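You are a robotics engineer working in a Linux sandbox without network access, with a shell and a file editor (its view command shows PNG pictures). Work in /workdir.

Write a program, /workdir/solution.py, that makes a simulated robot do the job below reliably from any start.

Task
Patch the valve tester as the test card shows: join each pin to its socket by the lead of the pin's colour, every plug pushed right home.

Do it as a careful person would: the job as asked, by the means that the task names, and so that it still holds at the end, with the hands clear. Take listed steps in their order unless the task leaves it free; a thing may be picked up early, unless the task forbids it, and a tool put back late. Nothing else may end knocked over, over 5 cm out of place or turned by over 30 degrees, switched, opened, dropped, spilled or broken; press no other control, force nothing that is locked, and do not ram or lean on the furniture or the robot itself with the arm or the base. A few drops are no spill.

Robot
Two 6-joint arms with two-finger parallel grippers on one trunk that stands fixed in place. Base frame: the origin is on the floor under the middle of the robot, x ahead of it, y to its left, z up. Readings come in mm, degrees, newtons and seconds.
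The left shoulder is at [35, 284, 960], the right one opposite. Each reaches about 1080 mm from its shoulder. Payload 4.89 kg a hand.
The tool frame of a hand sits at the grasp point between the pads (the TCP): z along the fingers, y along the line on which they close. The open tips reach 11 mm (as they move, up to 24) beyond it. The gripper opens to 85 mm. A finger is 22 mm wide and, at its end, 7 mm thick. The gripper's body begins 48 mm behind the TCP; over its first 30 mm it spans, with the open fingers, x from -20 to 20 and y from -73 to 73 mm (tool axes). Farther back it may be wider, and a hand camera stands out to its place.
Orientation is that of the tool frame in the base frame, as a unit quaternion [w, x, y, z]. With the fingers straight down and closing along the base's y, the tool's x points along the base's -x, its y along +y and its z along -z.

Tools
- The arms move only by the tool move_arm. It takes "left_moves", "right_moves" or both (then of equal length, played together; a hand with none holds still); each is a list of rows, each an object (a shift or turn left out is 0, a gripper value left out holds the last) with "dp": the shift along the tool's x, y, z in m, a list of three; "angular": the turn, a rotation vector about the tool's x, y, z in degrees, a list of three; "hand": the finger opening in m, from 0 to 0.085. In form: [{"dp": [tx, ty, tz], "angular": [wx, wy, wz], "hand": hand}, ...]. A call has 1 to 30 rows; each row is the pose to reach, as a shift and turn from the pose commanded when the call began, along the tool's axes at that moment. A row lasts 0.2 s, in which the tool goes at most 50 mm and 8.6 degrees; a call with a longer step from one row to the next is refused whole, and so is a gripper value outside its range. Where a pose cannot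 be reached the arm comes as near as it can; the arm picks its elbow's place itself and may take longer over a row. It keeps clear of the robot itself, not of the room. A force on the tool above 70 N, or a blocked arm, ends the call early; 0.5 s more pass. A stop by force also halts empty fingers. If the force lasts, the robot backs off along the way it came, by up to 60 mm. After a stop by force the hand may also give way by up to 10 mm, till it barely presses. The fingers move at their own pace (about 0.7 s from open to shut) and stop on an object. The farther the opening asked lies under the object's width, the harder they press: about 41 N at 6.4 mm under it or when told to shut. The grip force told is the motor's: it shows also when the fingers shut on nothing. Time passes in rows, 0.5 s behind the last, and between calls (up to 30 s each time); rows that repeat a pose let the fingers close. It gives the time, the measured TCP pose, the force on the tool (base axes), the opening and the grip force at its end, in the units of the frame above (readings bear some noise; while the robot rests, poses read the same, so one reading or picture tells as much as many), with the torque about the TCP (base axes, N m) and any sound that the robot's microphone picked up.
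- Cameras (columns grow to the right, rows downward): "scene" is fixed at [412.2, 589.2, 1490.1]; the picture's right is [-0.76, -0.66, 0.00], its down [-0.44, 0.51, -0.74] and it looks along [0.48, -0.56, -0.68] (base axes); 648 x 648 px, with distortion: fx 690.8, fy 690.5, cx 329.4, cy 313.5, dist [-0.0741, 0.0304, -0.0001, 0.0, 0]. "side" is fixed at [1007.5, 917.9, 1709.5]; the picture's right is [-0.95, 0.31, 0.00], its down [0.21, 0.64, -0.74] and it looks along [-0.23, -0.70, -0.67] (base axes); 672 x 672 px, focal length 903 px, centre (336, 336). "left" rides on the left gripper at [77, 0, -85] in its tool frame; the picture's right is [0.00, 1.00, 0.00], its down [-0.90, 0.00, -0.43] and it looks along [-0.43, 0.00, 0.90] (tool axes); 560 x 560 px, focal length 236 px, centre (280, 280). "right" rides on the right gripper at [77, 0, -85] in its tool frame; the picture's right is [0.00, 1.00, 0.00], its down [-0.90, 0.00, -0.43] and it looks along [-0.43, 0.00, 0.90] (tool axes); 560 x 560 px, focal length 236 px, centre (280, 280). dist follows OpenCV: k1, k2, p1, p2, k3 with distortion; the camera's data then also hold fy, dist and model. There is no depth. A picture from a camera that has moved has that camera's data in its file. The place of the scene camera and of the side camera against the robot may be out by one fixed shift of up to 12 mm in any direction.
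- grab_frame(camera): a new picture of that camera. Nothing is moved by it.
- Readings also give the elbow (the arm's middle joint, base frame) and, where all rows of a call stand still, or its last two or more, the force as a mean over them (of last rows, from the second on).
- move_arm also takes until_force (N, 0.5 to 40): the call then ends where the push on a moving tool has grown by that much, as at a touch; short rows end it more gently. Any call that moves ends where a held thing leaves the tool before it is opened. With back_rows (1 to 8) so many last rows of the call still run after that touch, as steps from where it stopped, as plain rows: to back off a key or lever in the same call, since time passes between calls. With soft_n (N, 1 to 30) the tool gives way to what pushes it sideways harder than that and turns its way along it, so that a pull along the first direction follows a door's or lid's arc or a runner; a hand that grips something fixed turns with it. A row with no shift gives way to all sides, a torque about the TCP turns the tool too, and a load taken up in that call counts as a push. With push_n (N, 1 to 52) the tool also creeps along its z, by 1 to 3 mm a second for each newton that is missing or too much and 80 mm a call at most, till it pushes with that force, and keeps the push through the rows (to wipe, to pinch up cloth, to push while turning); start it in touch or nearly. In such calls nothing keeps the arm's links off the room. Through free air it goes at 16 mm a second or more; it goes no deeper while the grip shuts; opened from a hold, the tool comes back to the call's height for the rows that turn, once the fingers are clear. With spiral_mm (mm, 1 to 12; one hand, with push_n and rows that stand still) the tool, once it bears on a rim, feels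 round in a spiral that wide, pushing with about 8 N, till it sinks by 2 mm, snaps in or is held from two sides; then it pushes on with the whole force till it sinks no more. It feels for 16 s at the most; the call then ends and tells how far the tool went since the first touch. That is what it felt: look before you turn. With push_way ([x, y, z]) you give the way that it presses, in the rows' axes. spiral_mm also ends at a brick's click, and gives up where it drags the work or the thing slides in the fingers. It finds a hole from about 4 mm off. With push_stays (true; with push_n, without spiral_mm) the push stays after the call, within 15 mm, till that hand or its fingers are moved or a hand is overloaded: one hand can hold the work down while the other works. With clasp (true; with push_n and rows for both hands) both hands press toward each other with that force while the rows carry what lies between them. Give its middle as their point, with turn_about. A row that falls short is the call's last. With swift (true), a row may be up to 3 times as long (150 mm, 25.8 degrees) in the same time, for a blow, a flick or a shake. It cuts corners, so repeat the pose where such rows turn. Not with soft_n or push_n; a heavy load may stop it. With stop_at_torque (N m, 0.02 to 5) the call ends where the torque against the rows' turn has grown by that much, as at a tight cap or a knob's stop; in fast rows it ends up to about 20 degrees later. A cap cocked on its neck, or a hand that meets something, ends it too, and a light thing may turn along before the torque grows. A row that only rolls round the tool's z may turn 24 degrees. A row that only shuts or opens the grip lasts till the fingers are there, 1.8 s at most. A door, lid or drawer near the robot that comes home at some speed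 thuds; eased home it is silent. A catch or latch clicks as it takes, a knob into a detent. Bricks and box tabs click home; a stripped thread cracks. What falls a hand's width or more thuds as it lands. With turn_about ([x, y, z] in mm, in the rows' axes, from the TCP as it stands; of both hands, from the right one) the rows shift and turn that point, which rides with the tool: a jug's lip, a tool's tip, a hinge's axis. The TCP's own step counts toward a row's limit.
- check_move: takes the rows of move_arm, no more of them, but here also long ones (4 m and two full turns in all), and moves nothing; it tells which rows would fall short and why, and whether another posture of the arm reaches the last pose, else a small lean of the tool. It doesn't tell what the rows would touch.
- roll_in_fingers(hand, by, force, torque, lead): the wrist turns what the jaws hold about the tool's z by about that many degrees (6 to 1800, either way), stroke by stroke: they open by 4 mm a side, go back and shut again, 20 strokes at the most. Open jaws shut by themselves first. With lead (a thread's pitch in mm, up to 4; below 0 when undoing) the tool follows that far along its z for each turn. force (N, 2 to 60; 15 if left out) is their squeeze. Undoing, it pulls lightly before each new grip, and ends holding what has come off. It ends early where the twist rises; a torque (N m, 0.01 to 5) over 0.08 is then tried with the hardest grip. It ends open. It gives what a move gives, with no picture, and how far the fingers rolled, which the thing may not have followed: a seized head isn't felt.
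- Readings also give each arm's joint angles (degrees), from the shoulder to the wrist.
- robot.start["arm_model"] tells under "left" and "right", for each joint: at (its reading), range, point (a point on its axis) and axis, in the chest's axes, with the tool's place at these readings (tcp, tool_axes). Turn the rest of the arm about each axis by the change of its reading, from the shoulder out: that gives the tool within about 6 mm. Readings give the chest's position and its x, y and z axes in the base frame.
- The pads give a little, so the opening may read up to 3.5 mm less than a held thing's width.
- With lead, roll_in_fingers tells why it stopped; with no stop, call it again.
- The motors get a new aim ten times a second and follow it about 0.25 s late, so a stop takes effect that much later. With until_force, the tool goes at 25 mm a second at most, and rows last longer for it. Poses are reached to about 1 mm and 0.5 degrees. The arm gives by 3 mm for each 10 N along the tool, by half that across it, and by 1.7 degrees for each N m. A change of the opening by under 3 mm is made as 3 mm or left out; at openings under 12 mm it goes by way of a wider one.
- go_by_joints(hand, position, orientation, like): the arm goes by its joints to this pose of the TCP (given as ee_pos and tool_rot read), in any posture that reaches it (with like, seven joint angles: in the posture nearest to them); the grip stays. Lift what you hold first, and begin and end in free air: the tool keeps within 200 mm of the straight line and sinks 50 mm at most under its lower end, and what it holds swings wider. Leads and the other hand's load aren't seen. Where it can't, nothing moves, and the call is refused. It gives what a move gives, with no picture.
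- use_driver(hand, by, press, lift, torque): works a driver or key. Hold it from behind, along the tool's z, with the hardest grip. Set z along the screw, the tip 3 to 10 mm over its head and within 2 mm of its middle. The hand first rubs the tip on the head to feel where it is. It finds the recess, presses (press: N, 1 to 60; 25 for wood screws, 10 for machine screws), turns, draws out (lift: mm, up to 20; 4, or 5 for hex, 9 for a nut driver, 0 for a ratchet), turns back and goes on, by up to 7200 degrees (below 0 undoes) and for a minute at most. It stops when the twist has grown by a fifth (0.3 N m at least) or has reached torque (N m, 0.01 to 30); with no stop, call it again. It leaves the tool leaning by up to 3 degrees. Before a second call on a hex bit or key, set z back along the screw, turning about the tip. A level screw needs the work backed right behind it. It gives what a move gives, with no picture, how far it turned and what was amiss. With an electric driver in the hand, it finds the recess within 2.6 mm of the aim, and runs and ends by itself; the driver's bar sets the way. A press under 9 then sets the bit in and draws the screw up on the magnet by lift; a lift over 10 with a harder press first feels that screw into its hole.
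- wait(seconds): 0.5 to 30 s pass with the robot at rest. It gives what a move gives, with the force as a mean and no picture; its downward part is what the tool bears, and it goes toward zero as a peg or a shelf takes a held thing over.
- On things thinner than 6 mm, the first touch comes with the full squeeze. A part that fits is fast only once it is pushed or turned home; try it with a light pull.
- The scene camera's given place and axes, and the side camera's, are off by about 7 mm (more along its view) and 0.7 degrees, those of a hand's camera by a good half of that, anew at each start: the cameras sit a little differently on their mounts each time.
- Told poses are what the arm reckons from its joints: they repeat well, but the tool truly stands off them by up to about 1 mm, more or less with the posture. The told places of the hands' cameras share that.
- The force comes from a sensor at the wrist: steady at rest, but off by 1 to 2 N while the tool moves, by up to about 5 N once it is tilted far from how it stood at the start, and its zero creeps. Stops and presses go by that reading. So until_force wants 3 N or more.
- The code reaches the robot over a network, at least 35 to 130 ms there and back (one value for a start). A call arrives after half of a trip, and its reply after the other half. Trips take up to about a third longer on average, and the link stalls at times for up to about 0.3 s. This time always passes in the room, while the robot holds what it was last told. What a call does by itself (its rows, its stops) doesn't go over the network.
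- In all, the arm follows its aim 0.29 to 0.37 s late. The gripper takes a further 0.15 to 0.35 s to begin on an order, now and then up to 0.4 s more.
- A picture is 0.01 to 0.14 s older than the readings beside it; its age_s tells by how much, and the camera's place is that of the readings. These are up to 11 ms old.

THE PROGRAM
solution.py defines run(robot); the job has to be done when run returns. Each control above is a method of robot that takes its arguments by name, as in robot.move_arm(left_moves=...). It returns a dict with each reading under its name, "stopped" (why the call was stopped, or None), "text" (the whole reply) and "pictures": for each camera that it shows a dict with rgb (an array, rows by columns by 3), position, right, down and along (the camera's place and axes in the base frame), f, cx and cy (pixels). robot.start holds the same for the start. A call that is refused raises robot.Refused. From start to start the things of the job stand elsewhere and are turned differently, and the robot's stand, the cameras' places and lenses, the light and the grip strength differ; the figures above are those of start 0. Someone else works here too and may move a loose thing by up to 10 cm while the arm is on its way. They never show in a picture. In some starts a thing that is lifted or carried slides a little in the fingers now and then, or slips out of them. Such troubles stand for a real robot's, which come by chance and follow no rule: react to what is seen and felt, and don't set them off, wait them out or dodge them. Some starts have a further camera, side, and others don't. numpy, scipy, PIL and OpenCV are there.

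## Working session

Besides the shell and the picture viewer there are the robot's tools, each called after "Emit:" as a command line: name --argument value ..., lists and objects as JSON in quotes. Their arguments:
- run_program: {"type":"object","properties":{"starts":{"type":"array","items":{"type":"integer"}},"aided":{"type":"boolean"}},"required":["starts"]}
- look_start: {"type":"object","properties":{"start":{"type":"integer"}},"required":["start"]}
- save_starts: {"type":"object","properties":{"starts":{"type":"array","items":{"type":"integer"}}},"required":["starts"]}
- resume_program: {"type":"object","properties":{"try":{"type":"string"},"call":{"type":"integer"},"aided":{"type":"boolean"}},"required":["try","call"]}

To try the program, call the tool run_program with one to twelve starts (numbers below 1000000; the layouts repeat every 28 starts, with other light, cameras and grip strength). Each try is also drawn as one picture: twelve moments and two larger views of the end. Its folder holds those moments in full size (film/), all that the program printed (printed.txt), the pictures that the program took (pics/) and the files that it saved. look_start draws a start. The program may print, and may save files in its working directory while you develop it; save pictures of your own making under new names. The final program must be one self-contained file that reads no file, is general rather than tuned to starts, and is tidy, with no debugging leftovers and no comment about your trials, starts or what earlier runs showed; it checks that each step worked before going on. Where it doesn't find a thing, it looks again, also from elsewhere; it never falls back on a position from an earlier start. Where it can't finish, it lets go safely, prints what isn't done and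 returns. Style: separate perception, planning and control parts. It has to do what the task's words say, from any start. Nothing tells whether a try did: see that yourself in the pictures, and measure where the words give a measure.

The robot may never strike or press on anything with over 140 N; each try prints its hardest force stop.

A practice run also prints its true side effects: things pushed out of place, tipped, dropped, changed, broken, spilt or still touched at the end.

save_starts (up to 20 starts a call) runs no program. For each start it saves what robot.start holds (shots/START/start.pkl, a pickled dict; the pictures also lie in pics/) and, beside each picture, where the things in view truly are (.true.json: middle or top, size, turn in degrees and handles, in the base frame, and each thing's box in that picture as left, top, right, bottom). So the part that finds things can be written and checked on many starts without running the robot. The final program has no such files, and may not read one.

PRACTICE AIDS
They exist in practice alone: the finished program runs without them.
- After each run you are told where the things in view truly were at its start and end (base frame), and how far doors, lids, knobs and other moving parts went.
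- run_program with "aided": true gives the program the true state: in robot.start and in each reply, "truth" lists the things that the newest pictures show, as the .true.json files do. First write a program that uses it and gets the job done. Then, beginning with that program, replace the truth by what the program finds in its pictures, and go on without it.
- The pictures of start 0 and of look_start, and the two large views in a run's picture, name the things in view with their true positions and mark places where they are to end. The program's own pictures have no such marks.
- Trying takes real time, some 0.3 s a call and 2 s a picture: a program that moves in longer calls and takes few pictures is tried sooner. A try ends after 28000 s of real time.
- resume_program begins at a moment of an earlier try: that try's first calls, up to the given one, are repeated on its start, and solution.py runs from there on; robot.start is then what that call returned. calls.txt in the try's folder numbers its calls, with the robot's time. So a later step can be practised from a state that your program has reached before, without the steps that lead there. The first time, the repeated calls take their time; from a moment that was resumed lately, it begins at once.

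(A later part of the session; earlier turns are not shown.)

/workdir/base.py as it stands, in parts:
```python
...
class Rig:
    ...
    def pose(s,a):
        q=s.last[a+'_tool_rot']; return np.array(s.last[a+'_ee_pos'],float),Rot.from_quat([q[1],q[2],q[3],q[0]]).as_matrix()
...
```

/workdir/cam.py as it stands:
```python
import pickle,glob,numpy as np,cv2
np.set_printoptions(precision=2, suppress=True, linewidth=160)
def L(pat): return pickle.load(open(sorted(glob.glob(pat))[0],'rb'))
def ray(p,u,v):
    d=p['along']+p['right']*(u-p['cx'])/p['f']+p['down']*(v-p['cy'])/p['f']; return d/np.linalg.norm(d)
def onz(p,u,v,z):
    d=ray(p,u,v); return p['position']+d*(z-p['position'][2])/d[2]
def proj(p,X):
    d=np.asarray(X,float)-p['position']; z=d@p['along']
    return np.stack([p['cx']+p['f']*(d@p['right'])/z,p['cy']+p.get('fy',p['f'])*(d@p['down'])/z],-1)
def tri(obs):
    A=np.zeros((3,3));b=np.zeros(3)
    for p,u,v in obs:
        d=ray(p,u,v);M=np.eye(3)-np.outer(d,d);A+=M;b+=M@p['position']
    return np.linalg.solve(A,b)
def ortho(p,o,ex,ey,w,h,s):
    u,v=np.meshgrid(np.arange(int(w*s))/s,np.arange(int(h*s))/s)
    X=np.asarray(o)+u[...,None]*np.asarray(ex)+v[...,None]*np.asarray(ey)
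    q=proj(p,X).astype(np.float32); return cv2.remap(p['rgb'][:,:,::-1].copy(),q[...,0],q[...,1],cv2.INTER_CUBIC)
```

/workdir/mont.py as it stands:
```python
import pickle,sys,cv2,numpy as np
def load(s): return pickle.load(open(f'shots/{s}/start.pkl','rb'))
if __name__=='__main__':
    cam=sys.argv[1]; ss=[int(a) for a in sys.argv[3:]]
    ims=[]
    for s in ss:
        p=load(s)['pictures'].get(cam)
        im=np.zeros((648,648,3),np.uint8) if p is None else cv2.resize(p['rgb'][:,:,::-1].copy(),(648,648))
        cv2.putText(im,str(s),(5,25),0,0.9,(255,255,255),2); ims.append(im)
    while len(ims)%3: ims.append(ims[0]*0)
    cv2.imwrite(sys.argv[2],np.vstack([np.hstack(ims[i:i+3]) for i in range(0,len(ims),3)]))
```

View /workdir/v/a.png

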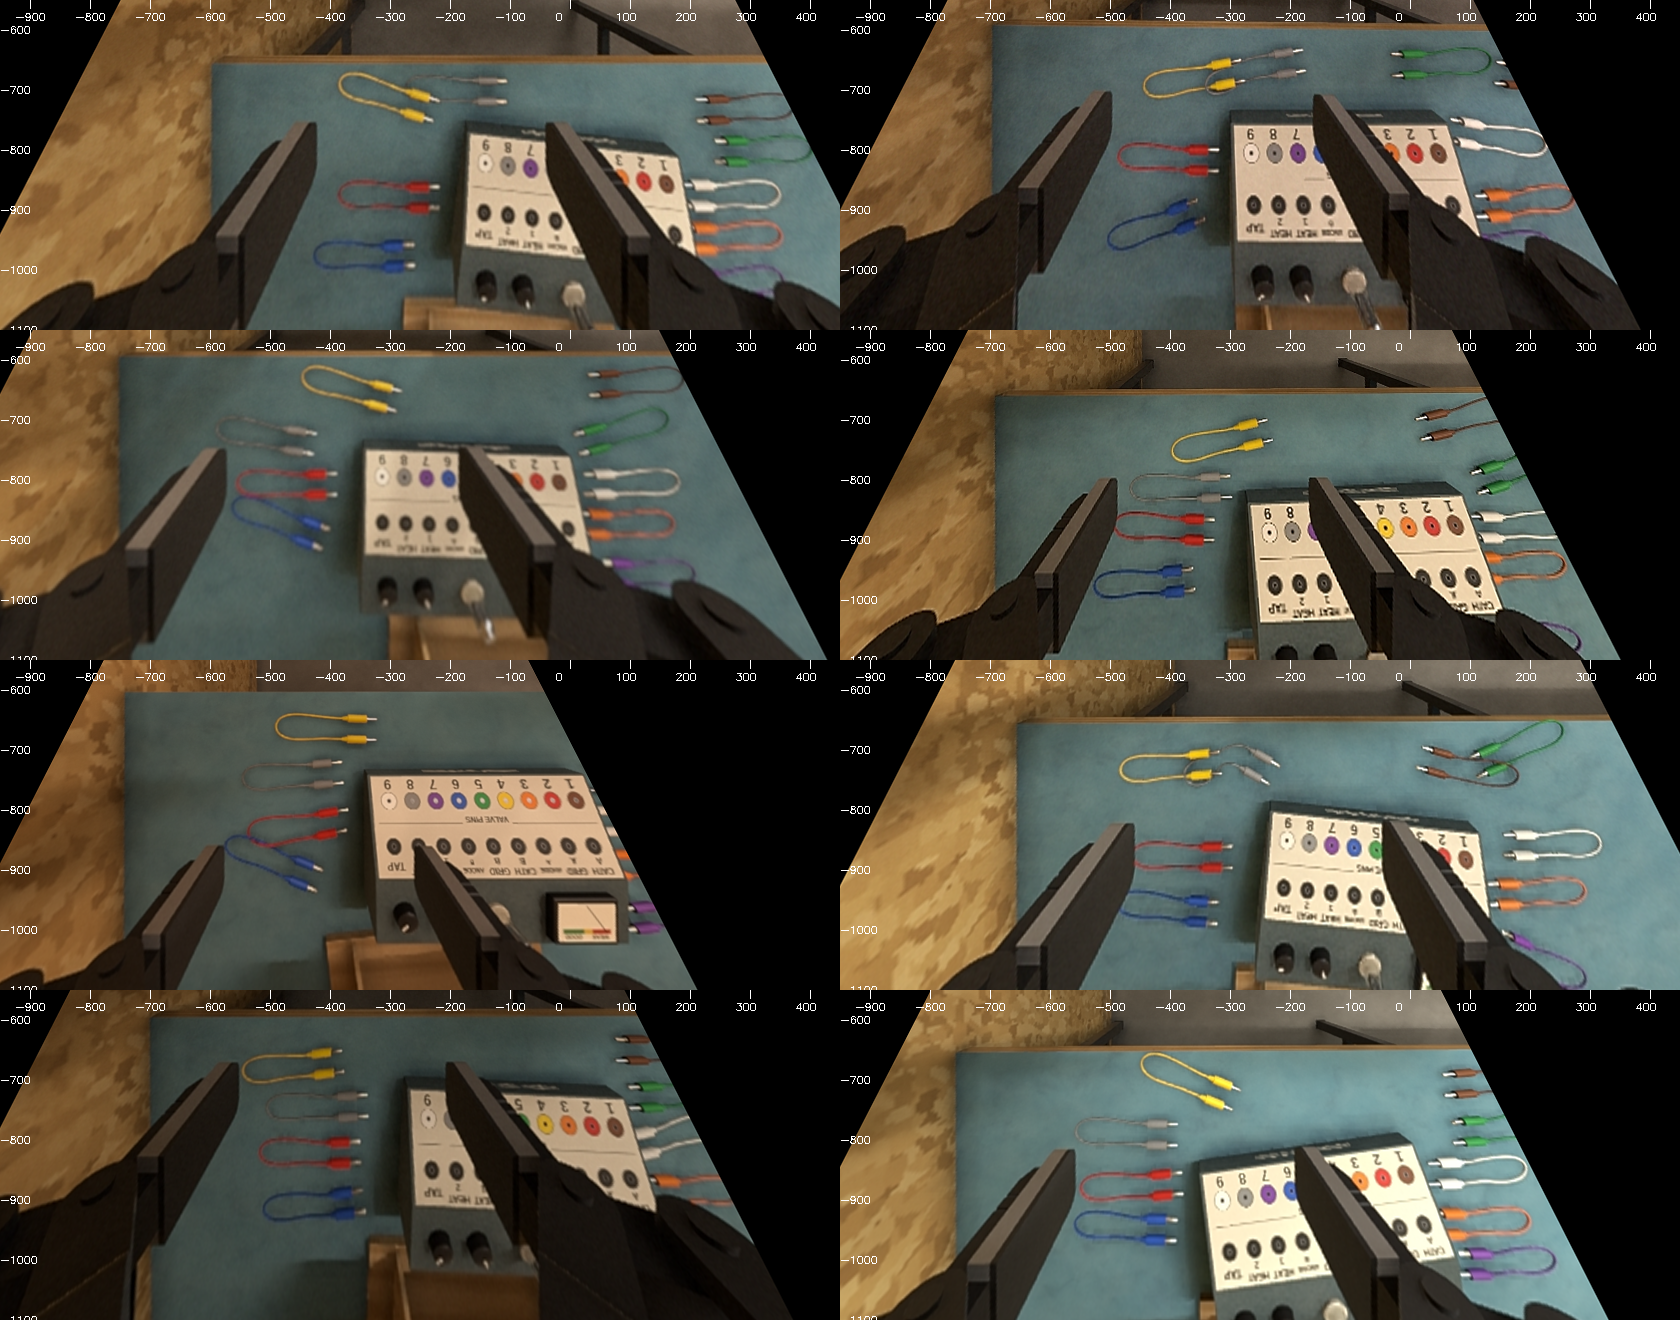

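View /workdir/v/b.png

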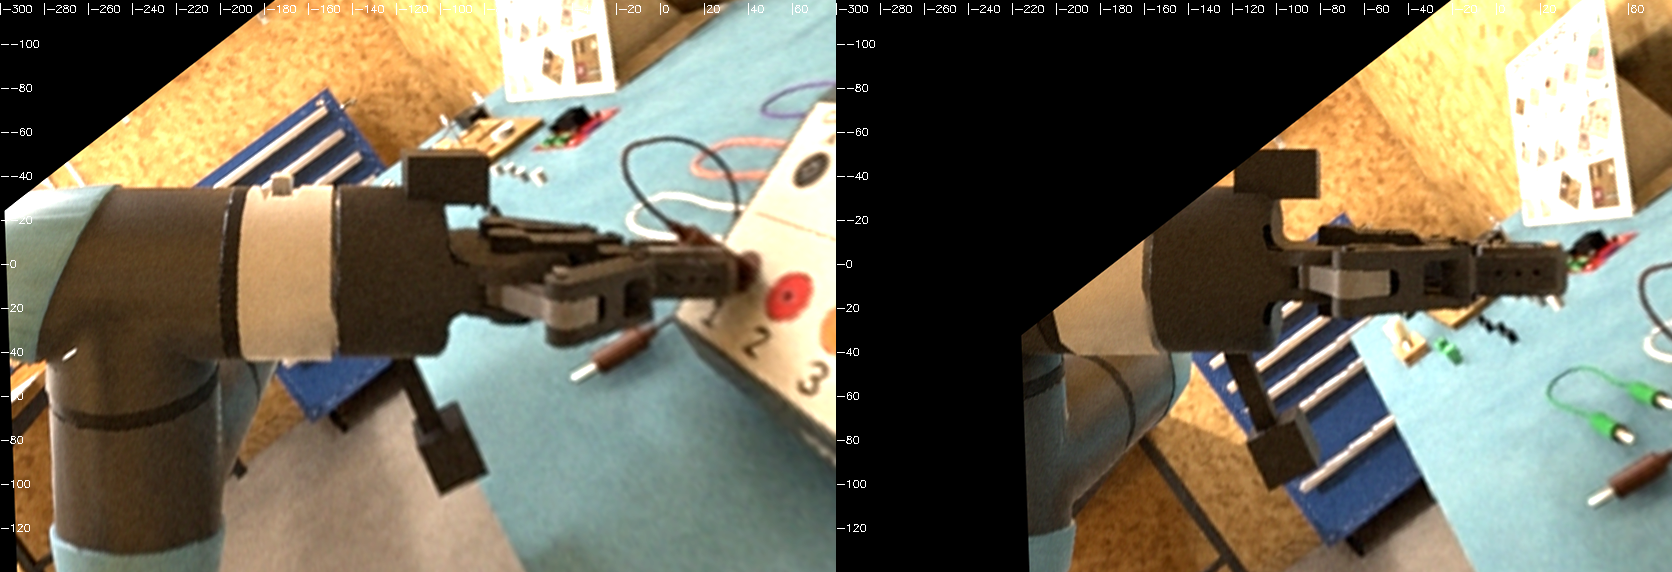

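```bash
mkdir -p /workdir/src; cd /workdir; cat > src/00_head.py <<'E'
"""Patch the valve tester as its test card shows.

Each lead is lifted from the bench by one plug. The other hand takes the plug that
hangs down, so that both ends stay under control, and the two plugs are pushed home
one after the other. The parts are: geometry, perception, planning, control, the job.
"""
from collections import namedtuple

import cv2
import numpy as np
from scipy.optimize import least_squares
from scipy.spatial.transform import Rotation

# The test card (pin colour -> socket), and the tester's two rows from left to right.
CARD = {"brown": "ANODE A", "red": "GRID A", "orange": "CATH A",
        "yellow": "HEAT 1", "green": "HEAT 2", "blue": "ANODE B",
        "purple": "GRID B", "grey": "CATH B", "white": "TAP"}
PIN_ROW = ["brown", "red", "orange", "yellow", "green", "blue", "purple", "grey", "white"]
SOCKET_ROW = ["CATH A", "GRID A", "ANODE A", "CATH B", "GRID B", "ANODE B",
              "HEAT 1", "HEAT 2", "TAP"]

# Sizes of the parts, in mm and degrees. Lengths on a plug count from the tip of its pin.
PITCH, ROW_GAP, SLOPE = 34.0, 55.0, 20.0
PIN_ROW_HEIGHT = 41.0
DISC_RADII = (11.0, 9.5)
PIN_END, BARREL_END, PLUG_END = 17.5, 47.5, 57.0
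PIN_RADIUS, BARREL_RADIUS = 2.0, 6.0
CABLE_LENGTH = 228.0

# The hand, in tool axes.
FINGER_TIP, FINGER_HALF_WIDTH, FINGER_THICKNESS = 24.0, 11.0, 7.0

HANDS = ("left", "right")
OTHER = {"left": "right", "right": "left"}
SIDE = {"left": 1.0, "right": -1.0}


class Setback(Exception):
    """A step did not work out; the job decides how to go on."""


# ======================================================================== geometry

EX, EY, UP = np.eye(3)
FINGERS_DOWN = np.diag([-1.0, 1.0, -1.0])

Pose = namedtuple("Pose", "p R")


def unit(v):
    v = np.asarray(v, float)
    return v / np.linalg.norm(v, axis=-1, keepdims=True)


def across(v, axis):
    """The part of v that is square to the unit vector axis."""
    return v - axis * np.dot(v, axis)


def turn(axis, degrees):
    """The matrix of a turn about a unit axis."""
    return cv2.Rodrigues(np.asarray(axis, float) * np.radians(degrees))[0]


def turn_between(a, b):
    """The matrix of the shortest turn that takes unit vector a to b."""
    axis = np.cross(a, b)
    size = np.linalg.norm(axis)
    return np.eye(3) if size < 1e-9 else turn(axis / size, angle_between(a, b))


def angle_between(a, b):
    return float(np.degrees(np.arctan2(np.linalg.norm(np.cross(a, b)), np.dot(a, b))))


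def rotation_vector(matrix):
    """A turn as its axis times its angle in degrees."""
    return np.degrees(cv2.Rodrigues(np.ascontiguousarray(matrix))[0].ravel())


def heading(degrees):
    return np.array([np.cos(np.radians(degrees)), np.sin(np.radians(degrees)), 0.0])


def frame(z, x):
    z = unit(z)
    x = unit(across(np.asarray(x, float), z))
    return np.column_stack([x, np.cross(z, x), z])


def shifted(pose, shift):
    return Pose(pose.p + shift, pose.R)


def leaning(lean, side, roll=0.0):
    """Tool axes whose wrist leans from upright toward the level direction side."""
    tip = turn(unit(np.cross(UP, side)), lean)
    return tip @ turn(UP, roll) @ FINGERS_DOWN


def tilt_and_roll(axes):
    """Split tool axes into a roll about the vertical and a tilt after it."""
    tilt = turn_between(-UP, axes[:, 2])
    x = tilt.T @ axes[:, 0]
    return rotation_vector(tilt), float(np.degrees(np.arctan2(-x[1], -x[0])))


def blend(a, b, shares):
    """Poses on the way from a to b. The roll never passes the wrist's stop."""
    (tilt_a, roll_a), (tilt_b, roll_b) = tilt_and_roll(a.R), tilt_and_roll(b.R)
    poses = []
    for s in shares:
        tilt = cv2.Rodrigues(np.radians(tilt_a + s * (tilt_b - tilt_a)))[0]
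        roll = turn(UP, roll_a + s * (roll_b - roll_a))
        poses.append(Pose(a.p + s * (b.p - a.p), tilt @ roll @ FINGERS_DOWN))
    return poses


def gap(a, b):
    """How far two poses lie apart, in mm and in degrees."""
    return (float(np.linalg.norm(a.p - b.p)),
            float(np.linalg.norm(rotation_vector(a.R.T @ b.R))))


class Plug(namedtuple("Plug", "tip axis")):
    """A plug's place: the tip of its pin and the way that the pin points."""

    def at(self, length):
        return self.tip - self.axis * length

    @property
    def middle(self):
        return self.at((PIN_END + BARREL_END) / 2)

    def in_tool(self, pose):
        return Plug(pose.R.T @ (self.tip - pose.p), pose.R.T @ self.axis)

    def in_base(self, pose):
        return Plug(pose.p + pose.R @ self.tip, pose.R @ self.axis)


class Tester:
    """The tester's place: its middle pin and the heading of its depth."""

    def __init__(self, origin, yaw):
        self.origin, self.yaw = np.asarray(origin, float), float(yaw)
        self.back = heading(yaw)
        self.row = np.cross(self.back, UP)
        slope = np.radians(SLOPE)
        self.uphill = self.back * np.cos(slope) + UP * np.sin(slope)
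        self.normal = UP * np.cos(slope) - self.back * np.sin(slope)

    def socket(self, row, column):
        return self.origin + self.row * PITCH * (column - 4) + self.uphill * ROW_GAP * row

    def local(self, points):
        """Points as depth, place along the rows and height, from the middle pin."""
        return (points - self.origin) @ np.column_stack([self.back, self.row, UP])


E
cat > src/10_camera.py <<'E'
# ====================================================================== perception

class View:
    """A hand camera's picture, with the camera's place put right for its mount."""

    def __init__(self, hand, picture, tool, opening, mount=np.zeros(6)):
        self.hand, self.picture, self.tool, self.opening = hand, picture, tool, opening
        self.rgb = np.asarray(picture["rgb"], np.float32)
        self.f = float(picture["f"])
        self.centre = np.array([picture["cx"], picture["cy"]], float) - 0.5
        told = np.column_stack([picture["right"], picture["down"], picture["along"]])
        self.told = Pose(np.asarray(picture["position"], float), told)
        self.set_mount(mount)

    def set_mount(self, mount):
        self.position = self.told.p + self.told.R @ mount[:3]
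        self.axes = self.told.R @ cv2.Rodrigues(np.radians(mount[3:]))[0]

    def project(self, points):
        seen = (np.asarray(points, float) - self.position) @ self.axes
        return self.centre + self.f * seen[..., :2] / np.maximum(seen[..., 2:], 1e-3)

    def rays(self, pixels):
        flat = (np.asarray(pixels, float) - self.centre) / self.f
        return unit(np.concatenate([flat, np.ones_like(flat[..., :1])], -1) @ self.axes.T)

    def on_plane(self, pixels, point, normal):
        rays = self.rays(pixels)
        reach = np.dot(point - self.position, normal) / (rays @ normal)
        return self.position + rays * reach[..., None]

    def sample(self, points, image=None):
        """The image's values where a two-dimensional array of points shows; 0 outside."""
        pixels = np.clip(self.project(points), -99, 9999).astype(np.float32)
        return cv2.remap(self.rgb if image is None else image,
                         pixels[..., 0], pixels[..., 1], cv2.INTER_LINEAR)


def level_grid(xs, ys, height):
    x, y = np.meshgrid(xs, ys, indexing="ij")
    return np.stack([x, y, np.full_like(x, height, dtype=float)], -1)


E
cat > src/20_panel.py <<'E'
# --- the tester

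# The white pin has the panel's own colour, so it is of no use as a mark.
MARKS = [(row, column) for row in (0, 1) for column in range(9) if (row, column) != (0, 8)]


def disc_map(view, xs, ys, height, radius):
    """How much each place of a level plane looks like a disc on the pale panel."""
    pale = view.sample(level_grid(xs, ys, height)).min(axis=2)
    step = xs[1] - xs[0]
    offsets = np.arange(-8, 9) * step
    distance = np.hypot(*np.meshgrid(offsets, offsets))
    inner = (distance < radius - 3).astype(np.float32)
    inside = cv2.filter2D(pale, -1, inner / inner.sum())
    arcs = []
    for angle in np.arange(0, 360, 60):
        dx, dy = heading(angle)[:2] * (radius + 5) / step
        arcs.append(cv2.warpAffine(cv2.blur(pale, (3, 3)), np.float32([[1, 0, dx], [0, 1, dy]]),
                                   pale.shape[::-1]))
    around = np.sort(arcs, axis=0)[1]
    return np.clip((around - inside) / (around + inside + 40), 0, 0.3)


def search_tester(view, heights):
    """The place where the pattern of sockets fits best, and how well (0 to 1)."""
    step = 2.0
    xs, ys = np.arange(450, 1200, step), np.arange(-600, 600, step)
    rise = ROW_GAP * np.sin(np.radians(SLOPE))
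    best, best_score = None, 0.0
    for height in heights:
        maps = [cv2.dilate(disc_map(view, xs, ys, height + rise * row, DISC_RADII[row]),
                           np.ones((3, 3))) for row in (0, 1)]
        for yaw in np.arange(-40, 41, 2.0):
            pattern = Tester(np.zeros(3), yaw)
            total = np.zeros_like(maps[0])
            for row, column in MARKS:
                dx, dy = np.round(pattern.socket(row, column)[:2] / step).astype(int)
                total += np.roll(maps[row], (-dx, -dy), axis=(0, 1))
            total = cv2.blur(total, (3, 3)) / (0.3 * len(MARKS))
            i, j = np.unravel_index(total.argmax(), total.shape)
            if total[i, j] > best_score:
                best, best_score = Tester([xs[i], ys[j], height], yaw), float(total[i, j])
    return best, best_score


def find_disc(view, tester, mark, reach):
    """The pixel of a socket's middle, from the rim of its disc; None if it is hidden."""
    radius = DISC_RADII[mark[0]]
    angles = np.linspace(0, 2 * np.pi, 36, endpoint=False)
    spokes = np.column_stack([np.cos(angles), np.sin(angles)])
    plane = np.array([tester.row, tester.uphill])
    centre = tester.socket(*mark)
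    for span in (reach, 2.0):
        radii = np.arange(radius - span - 1.5, radius + span + 1.6, 0.25)
        colour = view.sample(centre + (spokes @ plane)[:, None] * radii[:, None])
        pale = cv2.GaussianBlur(colour.min(axis=2), (7, 1), 1.5)
        rise = pale[:, 8:] - pale[:, :-8]
        peak = np.clip(rise.argmax(axis=1), 1, rise.shape[1] - 2)
        before, top, after = (rise[np.arange(36), peak + k] for k in (-1, 0, 1))
        fine = np.clip(0.5 * (after - before) / (2 * top - before - after + 1e-6), -1, 1)
        miss = radii[4] + 0.25 * (peak + fine) - radius
        sharp = top > max(12.0, 0.5 * np.percentile(top, 75))
        if sharp.sum() < 20:
            return None
        model = np.column_stack([spokes, np.ones(36)])
        weight = sharp.astype(float)
        for _ in range(6):
            fit = np.linalg.lstsq(model * weight[:, None], miss * weight, rcond=None)[0]
            left = miss - model @ fit
            weight = sharp / np.sqrt(1 + (left / 0.4) ** 2)
        centre = centre + fit[:2] @ plane
    if (sharp & (np.abs(left) < 0.6)).sum() < 24 or abs(fit[2]) > 0.8:
        return None
    return view.project(centre)


def find_discs(view, tester, reach=3.0):
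    found = {mark: find_disc(view, tester, mark, reach) for mark in MARKS}
    return {mark: pixel for mark, pixel in found.items() if pixel is not None}


def disc_errors(view, tester, discs):
    if not discs:
        return np.zeros(0)
    points = np.array([tester.socket(*mark) for mark in discs])
    return (view.project(points) - np.array(list(discs.values()))).ravel()


def calibrate(views, tester, mounts):
    """Fit the tester's place and the cameras' mounts to views of the sockets."""
    for reach in (5.0, 3.0, 2.0):
        discs = [find_discs(view, tester, reach) for view in views]

        def errors(x):
            guess = Tester(x[:3], x[3])
            for view in views:
                view.set_mount(x[4:10] if view.hand == "left" else x[10:16])
            spread = np.tile([4.0, 4.0, 4.0, 0.4, 0.4, 0.4], 2)
            return np.concatenate([disc_errors(view, guess, seen) / 0.6
                                   for view, seen in zip(views, discs)] + [x[4:] / spread])

        start = np.concatenate([tester.origin, [tester.yaw], mounts["left"], mounts["right"]])
        x = least_squares(errors, start, loss="soft_l1").x
        misses = errors(x)[:-12] * 0.6
        tester, mounts = Tester(x[:3], x[3]), {"left": x[4:10], "right": x[10:16]}
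    counts = [len(seen) for seen in discs]
    return tester, mounts, counts, float(np.sqrt(np.mean(misses ** 2))) if len(misses) else 99.0


E
cat > t1.py <<'E'
import glob,pickle,time
exec(''.join(open(f).read() for f in ['src/00_head.py','src/10_camera.py','src/20_panel.py']))
np.set_printoptions(precision=2, suppress=True, linewidth=160)
def V(f):
    d=pickle.load(open(f,'rb')); h='left' if '_left_' in f else 'right'; r=d['read']; q=r[h+'_tool_rot']
    return View(h,d,Pose(np.array(r[h+'_ee_pos']),Rotation.from_quat(q[1:]+q[:1]).as_matrix()),r[h+'_opening'])
vs=[V(f) for f in sorted(glob.glob('runs/003_start0/snap00[1-5]*'))+glob.glob('runs/004_start0/snap002*')+glob.glob('runs/004_start0/snap012*')+glob.glob('runs/004_start0/snap006*')+glob.glob('runs/004_start0/snap016*')]
t=time.time(); T,s=search_tester(vs[0],[771,781,791]); print(T.origin,T.yaw,s,time.time()-t)
im=vs[1].sample(T.origin+np.arange(-40,100,.2)[::-1,None,None]*T.uphill+np.arange(-170,50,.2)[None,:,None]*T.row); cv2.imwrite('v/a.png',im[:,:,::-1])
T,m,c,e=calibrate(vs,T,{'left':np.zeros(6),'right':np.zeros(6)}); print(T.origin,T.yaw,m,c,e,time.time()-t,T.socket(0,0))
for v in vs:
    d=find_discs(v,T); print(len(d),np.array([v.on_plane(px,T.origin,T.normal)-T.socket(*k) for k,px in d.items()]).mean(0) if d else '')
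E
python3 t1.py
```

```text
[794. -16. 781.] -6.0 0.9225537776947021 0.520594596862793
[792.46 -17.23 782.69] -6.443782937866184 {'left': array([-0.46, -1.97, -3.52,  0.21,  0.2 , -0.14]), 'right': array([-1.05, -2.73, -0.29,  0.12, -0.1 ,  0.01])} [14, 14, 15, 12, 7, 15, 15, 12, 15] 0.378393627989243 1.1720423698425293 [807.72 117.91 782.69]
14 [ 0.15 -0.3   0.07]
14 [-0.06  0.1  -0.03]
15 [0.04 0.01 0.01]
12 [-0.06 -0.13 -0.02]
7 [ 0.    0.26 -0.01]
16 [-0.15 -0.18 -0.05]
15 [ 0.26 -0.15  0.1 ]
12 [-0.08  0.1  -0.03]
15 [-0.02 -0.19 -0.  ][ WARN:0@0.955] global loadsave.cpp:1063 imwrite_ Unsupported depth image for selected encoder is fallbacked to CV_8U.
```

View /workdir/v/a.png

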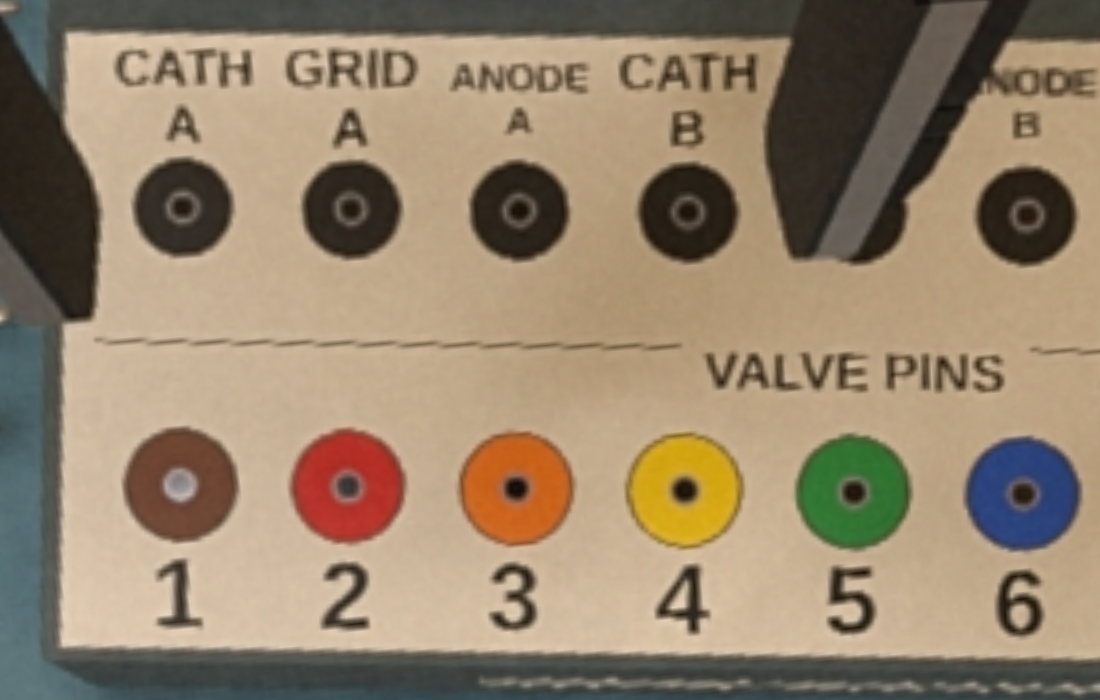

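```bash
cd /workdir; python3 - <<'E'
from cam import *
from mont import load
# card corners in the scene/side pictures: fit quad of pale low-saturation region
s=load(0)['pictures']
def und(p,u,v):
    if 'dist' not in p: return p,u,v
    K=np.array([[p['f'],0,p['cx']],[0,p['fy'],p['cy']],[0,0,1]]); q=cv2.undistortPoints(np.array([[[u,v]]],float),K,np.array(p['dist']),P=K)[0,0]; return p,q[0],q[1]
print('bottom-left',tri([und(s['scene'],236,291),und(s['side'],114,443)]))
a=L('runs/004_start0/snap012*');b=L('runs/004_start0/snap023*');k=560/480
for n,o in dict(BL=[(a,222*k,219*k),(b,245*k,258*k),und(s['scene'],236,291)],BR=[(a,88*k,224*k),(b,54*k,260*k),und(s['scene'],407,181)],TL=[(b,248*k,367*k),und(s['scene'],145,99)],TR=[(a,110*k,309*k),und(s['scene'],346,19)]).items():
    X=tri(o); print(n,X,[np.round(proj(p,X)-(u,v),1).tolist() for p,u,v in o])
import json
ims=[]
for i in (0,1,2,7,11,12,19,22,25,27,14,17):
    p=load(i)['pictures']['side']
    im=ortho(p,[700,-450,746],[0,1,0],[1,0,0],900,500,0.7)
    for y in range(-400,450,100): cv2.putText(im,'|'+str(y),(int((y+450)*.7),10),0,0.35,(255,255,255))
    for x in range(750,1200,50): cv2.putText(im,'-'+str(x),(0,int((x-700)*.7)+3),0,0.35,(255,255,255)); cv2.putText(im,'-'+str(x),(580,int((x-700)*.7)+3),0,0.35,(255,255,255))
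    ims.append(im)
cv2.imwrite('v/a.png',np.vstack([np.hstack(ims[i:i+3]) for i in range(0,12,3)]))
E
```

```text
bottom-left [1043.04   79.72  805.25]
BL [1005.2   108.21  851.58] [[0.7, -2.6], [1.0, 1.2], [0.8, -3.6]]
BR [ 992.68 -274.15  855.71] [[-0.3, -2.5], [-4.4, 3.0], [-3.7, -0.4]]
TL [1156.82  101.56 1090.63] [[0.5, -0.4], [0.8, -0.6]]
TR [1129.03 -274.35 1099.64] [[-0.8, 0.4], [-1.0, 0.7]]
```

View /workdir/v/a.png

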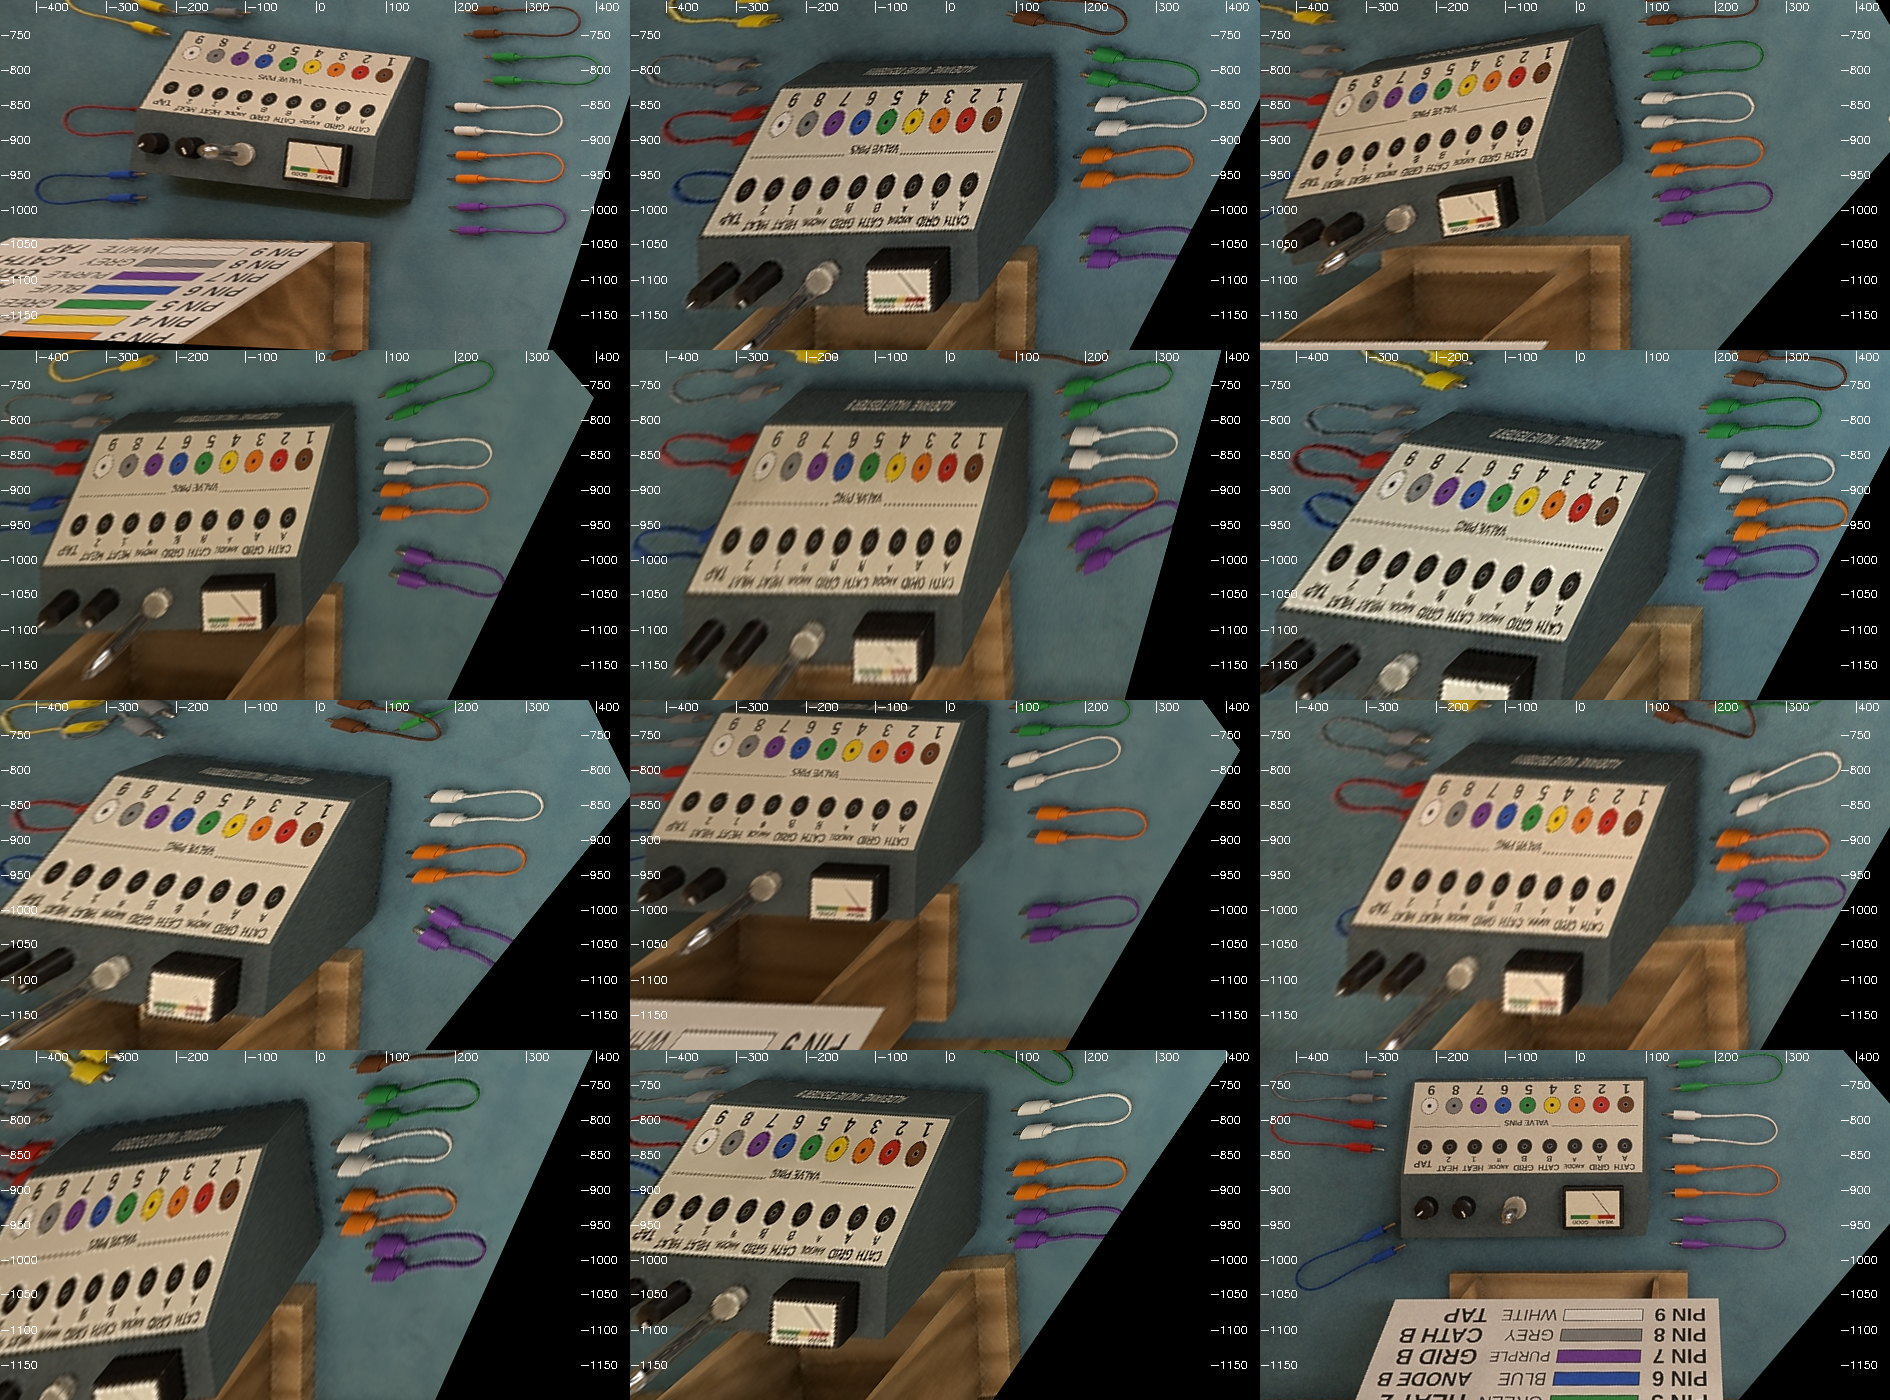

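```bash
cd /workdir; cat > src/50_kin.py <<'E'
# ======================================================================== planning

class ArmModel:
    """One arm's kinematics, from the robot's description of its joints."""

    def __init__(self, model, chest):
        used = [i for i, (low, high) in enumerate(model["range"]) if high > low]
        self.used = used
        self.home = np.array(model["at"])[used]
        self.limits = np.array(model["range"])[used]
        self.points = chest.p + np.array(model["point"])[used] @ chest.R.T
        self.axes = unit(np.array(model["axis"])[used]) @ chest.R.T
        tool = np.array(model["tool_axes"]) @ chest.R.T
        self.tool = Pose(chest.p + chest.R @ model["tcp"], frame(tool[2], tool[0]))

    def forward(self, joints):
        """The tool's pose, and a point on each joint with the joint's axis."""
        R, shift = np.eye(3), np.zeros(3)
        points, axes = np.empty((6, 3)), np.empty((6, 3))
        for i, angle in enumerate(joints - self.home):
            points[i], axes[i] = R @ self.points[i] + shift, R @ self.axes[i]
            R = R @ turn(self.axes[i], angle)
            shift = points[i] - R @ self.points[i]
        return Pose(R @ self.tool.p + shift, R @ self.tool.R), points, axes

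    def solve(self, pose, joints):
        """Joint angles for a pose near the given ones; None where it is out of reach."""
        for _ in range(12):
            tool, points, axes = self.forward(joints)
            miss = np.concatenate([pose.p - tool.p,
                                   200 * np.radians(rotation_vector(pose.R @ tool.R.T))])
            if np.linalg.norm(miss) < 0.5:
                low, high = self.limits.T + np.array([[4, 4, 14, 6, 0, 5], [-4, -4, -4, -6, 0, -5]])
                fits = np.all((joints > low) & (joints < high)) and 14 < joints[4] < 166
                return joints if fits else None
            jacobian = np.vstack([np.cross(axes, tool.p - points).T, 200 * axes.T])
            step = np.degrees(np.linalg.solve(jacobian.T @ jacobian + 25 * np.eye(6),
                                              jacobian.T @ miss))
            joints = joints + step * min(1.0, 25 / (np.abs(step).max() + 1e-9))
        return None

    def track(self, poses, joints):
        """Joint angles along a path; None if any part of it is out of reach."""
        found = []
        for pose in poses:
            joints = self.solve(pose, joints)
            if joints is None:
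                return None
            found.append(joints)
        return found

    def balls(self, joints):
        """Balls (x, y, z, radius) that cover the forearm and the wrist."""
        _, points, axes = self.forward(joints)
        elbow, first, second, third = points[2:6]
        centres = [elbow + (first - elbow) * s for s in (0, 0.3, 0.6, 0.8)]
        centres += [first, (first + second) / 2, second]
        outward = unit(first - second)
        centres += [elbow + 140 * outward * np.sign(np.dot(elbow - second, outward) - 200)]
        return np.column_stack([centres[:7], [70, 50, 50, 50, 62, 48, 55]])


E
cat > src/70_control.py <<'E'
# ========================================================================= control

class Arms:
    """Moves both arms to poses in the base frame, and takes the hands' pictures."""

    ROWS_A_CALL, ROW_MM, ROW_DEGREES = 30, 45.0, 8.0

    def __init__(self, robot):
        self.robot, self.reading = robot, robot.start
        self.aim = {hand: self.pose(hand) for hand in HANDS}
        self.mounts = {hand: np.zeros(6) for hand in HANDS}

    def pose(self, hand):
        w, x, y, z = self.reading[hand + "_tool_rot"]
        return Pose(np.array(self.reading[hand + "_ee_pos"], float),
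                    Rotation.from_quat([x, y, z, w]).as_matrix())

    def joints(self, hand):
        return np.array(self.reading[hand + "_joint angles"], float)

    def opening(self, hand):
        return float(self.reading[hand + "_opening"])

    def force(self, hand):
        return np.array(self.reading[hand + "_ft_force"], float)

    def look(self, hand):
        picture = self.robot.grab_frame(camera=hand)["pictures"][hand]
        return View(hand, picture, self.pose(hand), self.opening(hand), self.mounts[hand])

    def wait(self, seconds):
        self.reading = self.robot.wait(seconds=seconds)

    def send(self, paths, openings=None, **options):
        """One call, with a pose for each row. True if nothing stopped it."""
        rows = {}
        for hand, path in paths.items():
            start = self.aim[hand]
            grip = {"hand": openings[hand] / 1000} if hand in (openings or {}) else {}
            rows[hand + "_moves"] = [
                {"dp": (start.R.T @ (pose.p - start.p) / 1000).tolist(),
                 "angular": rotation_vector(start.R.T @ pose.R).tolist(), **grip}
                for pose in path]
        self.reading = self.robot.move_arm(**rows, **options)
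        stopped = bool(self.reading["stopped"])
        for hand, path in paths.items():
            self.aim[hand] = path[-1]
            distance, angle = gap(self.pose(hand), path[-1])
            unloaded = np.linalg.norm(self.force(hand)) < 6
            if stopped or "push_n" in options or (unloaded and (distance > 1.2 or angle > 0.6)):
                self.aim[hand] = self.pose(hand)
        return not stopped

    def follow(self, paths, openings=None, **options):
        """Go along paths of any length. True if nothing stopped the arms."""
        count, first = len(next(iter(paths.values()))), 0
        while first < count:
            last = first + 1
            while (last < min(count, first + self.ROWS_A_CALL)
                   and all(gap(self.aim[h], paths[h][last])[1] < 150 for h in paths)):
                last += 1
            if not self.send({h: paths[h][first:last] for h in paths}, openings, **options):
                return False
            first = last
        return True

    def move(self, *stages, pace=ROW_MM, openings=None, **options):
        """Go through stages, each a pose for one or both hands, easing in and out."""
        hands = [hand for hand in HANDS if any(hand in stage for stage in stages)]
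        paths = {hand: [] for hand in hands}
        now = {hand: self.aim[hand] for hand in hands}
        for stage in stages:
            goals = {hand: stage.get(hand, now[hand]) for hand in hands}
            rows = 1.0
            for hand in hands:
                probe = blend(now[hand], goals[hand], np.linspace(0, 1, 9))
                distance, angle = np.max([gap(a, b) for a, b in zip(probe, probe[1:])], 0) * 8
                rows = max(rows, distance / pace, angle / self.ROW_DEGREES)
            ramp = int(min(3, np.ceil(rows / 2)))
            steps = np.arange(1, int(np.ceil(rows)) + ramp + 1)
            speeds = np.minimum(np.minimum(steps, steps[::-1]) / (ramp + 1), 1.0)
            for hand in hands:
                paths[hand] += blend(now[hand], goals[hand], np.cumsum(speeds) / speeds.sum())
            now = goals
        return self.follow(paths, openings, **options)

    def grip(self, hand, opening):
        """Drive the fingers to an opening and tell the one that they reach."""
        self.send({hand: [self.aim[hand]]}, {hand: opening})
        return self.opening(hand)


E
cat > dev_hooks.py <<'E'
# ---------------------------------------------------------------- development hooks
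import pickle as _pk, time as _tm
np.set_printoptions(precision=1, suppress=True, linewidth=200)
_N=[0,0]; _T0=_tm.time(); TAG=['']
_look=Arms.look
def _look2(self,hand):
    v=_look(self,hand); _N[0]+=1; _N[1]+=1
    import sys as _s
    who=_s._getframe(1).f_code.co_name
    if who.startswith('<'): who=_s._getframe(2).f_code.co_name
    d=dict(v.picture); d['rgb']=cv2.imencode('.png',v.picture['rgb'][:,:,::-1])[1]
    d.update(hand=hand,tool=tuple(v.tool),opening=v.opening,mount=self.mounts[hand],other=tuple(self.pose(OTHER[hand])),other_opening=self.opening(OTHER[hand]),time=self.reading['time'])
    name=f's{_N[0]:03d}_{hand}_{who}{TAG[0]}'
    _pk.dump(d,open(name+'.pkl','wb')); print(f'   [{_N[1]}] snap',name); v.name=name
    return v
Arms.look=_look2
_send=Arms.send
def _send2(self,paths,openings=None,**o):
    ok=_send(self,paths,openings,**o); _N[1]+=1; r=self.reading
    s=f"   [{_N[1]}] t={r['time']} real={_tm.time()-_T0:.0f} rows={len(next(iter(paths.values())))} {o if o else ''}"
    for h in paths: s+=f" {h[0].upper()} p={self.pose(h).p} e={gap(self.pose(h),paths[h][-1])[0]:.1f}/{gap(self.pose(h),paths[h][-1])[1]:.1f} F={self.force(h)} o={self.opening(h)}/{r[h+'_grasp_force']}"
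    extra=[l for l in r['text'].split('\n') if ':' in l and not l.startswith(('left_','right_','time','chest','left joints','right joints','stopped'))]
    print(s,r['stopped'][:110] if r['stopped'] else '',extra or '')
    return ok
Arms.send=_send2
_wait=Arms.wait
def _wait2(self,s):
    _wait(self,s); _N[1]+=1
Arms.wait=_wait2
E
cat > e3.py <<'E'
def aimed(target,distance,lean,side,roll):
    R=leaning(lean,heading(side),roll)
    along=R@np.array([-0.43,0,0.903]); 
    return Pose(np.asarray(target,float)-R@unit([-0.3,0,0.95])*distance-R@np.array([77,0,-85.]),R)
def run(robot):
    A=Arms(robot)
    A.move({'left':Pose(np.array([740,-40,980.]),leaning(0,-EX)),'right':Pose(np.array([560,-380,1050.]),leaning(0,-EX))})
    v=A.look('left'); T,s=search_tester(v,[771,781,791]); print('tester',T.origin,T.yaw,s)
    c=T.origin+T.uphill*25; views=[v]
    for hand in HANDS:
        sg=SIDE[hand]
        for d,lean,side,roll in [(200,5,180,0),(190,35,180-40*sg,-45*sg),(190,30,180+30*sg,40*sg),(170,50,180,0)]:
            A.move({hand:aimed(c,d,lean,side,roll)}); views.append(A.look(hand))
        TAG[0]='_card'
        A.move({hand:Pose(np.array([T.origin[0]-60,T.origin[1],1000.]),leaning(55,-EX,0))}); A.look(hand)
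        TAG[0]='_leads'
        for dx,lean in ((-40,5),(60,20)):
            A.move({hand:Pose(T.origin+[dx,sg*280,110],leaning(lean,-EX,0))}); A.look(hand)
        TAG[0]=''
        A.move({hand:Pose(np.array([620,sg*380,1000.]),leaning(0,-EX))})
    T,m,n,e=calibrate(views,T,A.mounts); print('calib',T.origin,T.yaw,m,n,e); A.mounts=m
    _pk.dump((T.origin,T.yaw,m),open('calib.pkl','wb'))
    # carry test
    def plugs():
        th=robot.grab_frame(camera='scene')['truth']; th=th['things'] if isinstance(th,dict) else th
        return [t for t in th if t['name']=='orange test plug']
    for k in range(6):
        ps=[t for t in plugs() if t['centre'][2]<750]; print('plugs',[(t['centre'],t['yaw']) for t in ps])
        if not ps: break
        t=min(ps,key=lambda t:t['centre'][0]); yaw=(t['yaw']+90)%180-90
        a=heading(yaw-90); R=leaning(25,-a,yaw+90)
        p=np.array(t['centre'])-a*3; p[2]=742; g=Pose(p-R@np.array([-11*.999,0,24]),R); g=shifted(g,-a*-0+a*-5)
        A.move({'left':shifted(g,UP*60)},openings={'left':26}); A.move({'left':g},pace=15); 
        print('grip',A.grip('left',0)); TAG[0]=f'_c{k}'; A.look('left')
        A.move({'left':shifted(g,UP*110)},pace=20); A.look('left')
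        for j in range(2):
            A.move({'left':shifted(g,UP*120-EX*60)},{'left':shifted(g,UP*110)},pace=20)
        A.look('left')
        A.move({'left':shifted(g,UP*1)},pace=20); A.grip('left',26); A.move({'left':shifted(g,UP*100)},{'left':Pose(np.array([560,380,1000.]),R)})
E
cat src/00* src/10* src/20* src/50* src/70* dev_hooks.py e3.py > solution.py; python3 -c "import solution"
```

```text
(no output)
```

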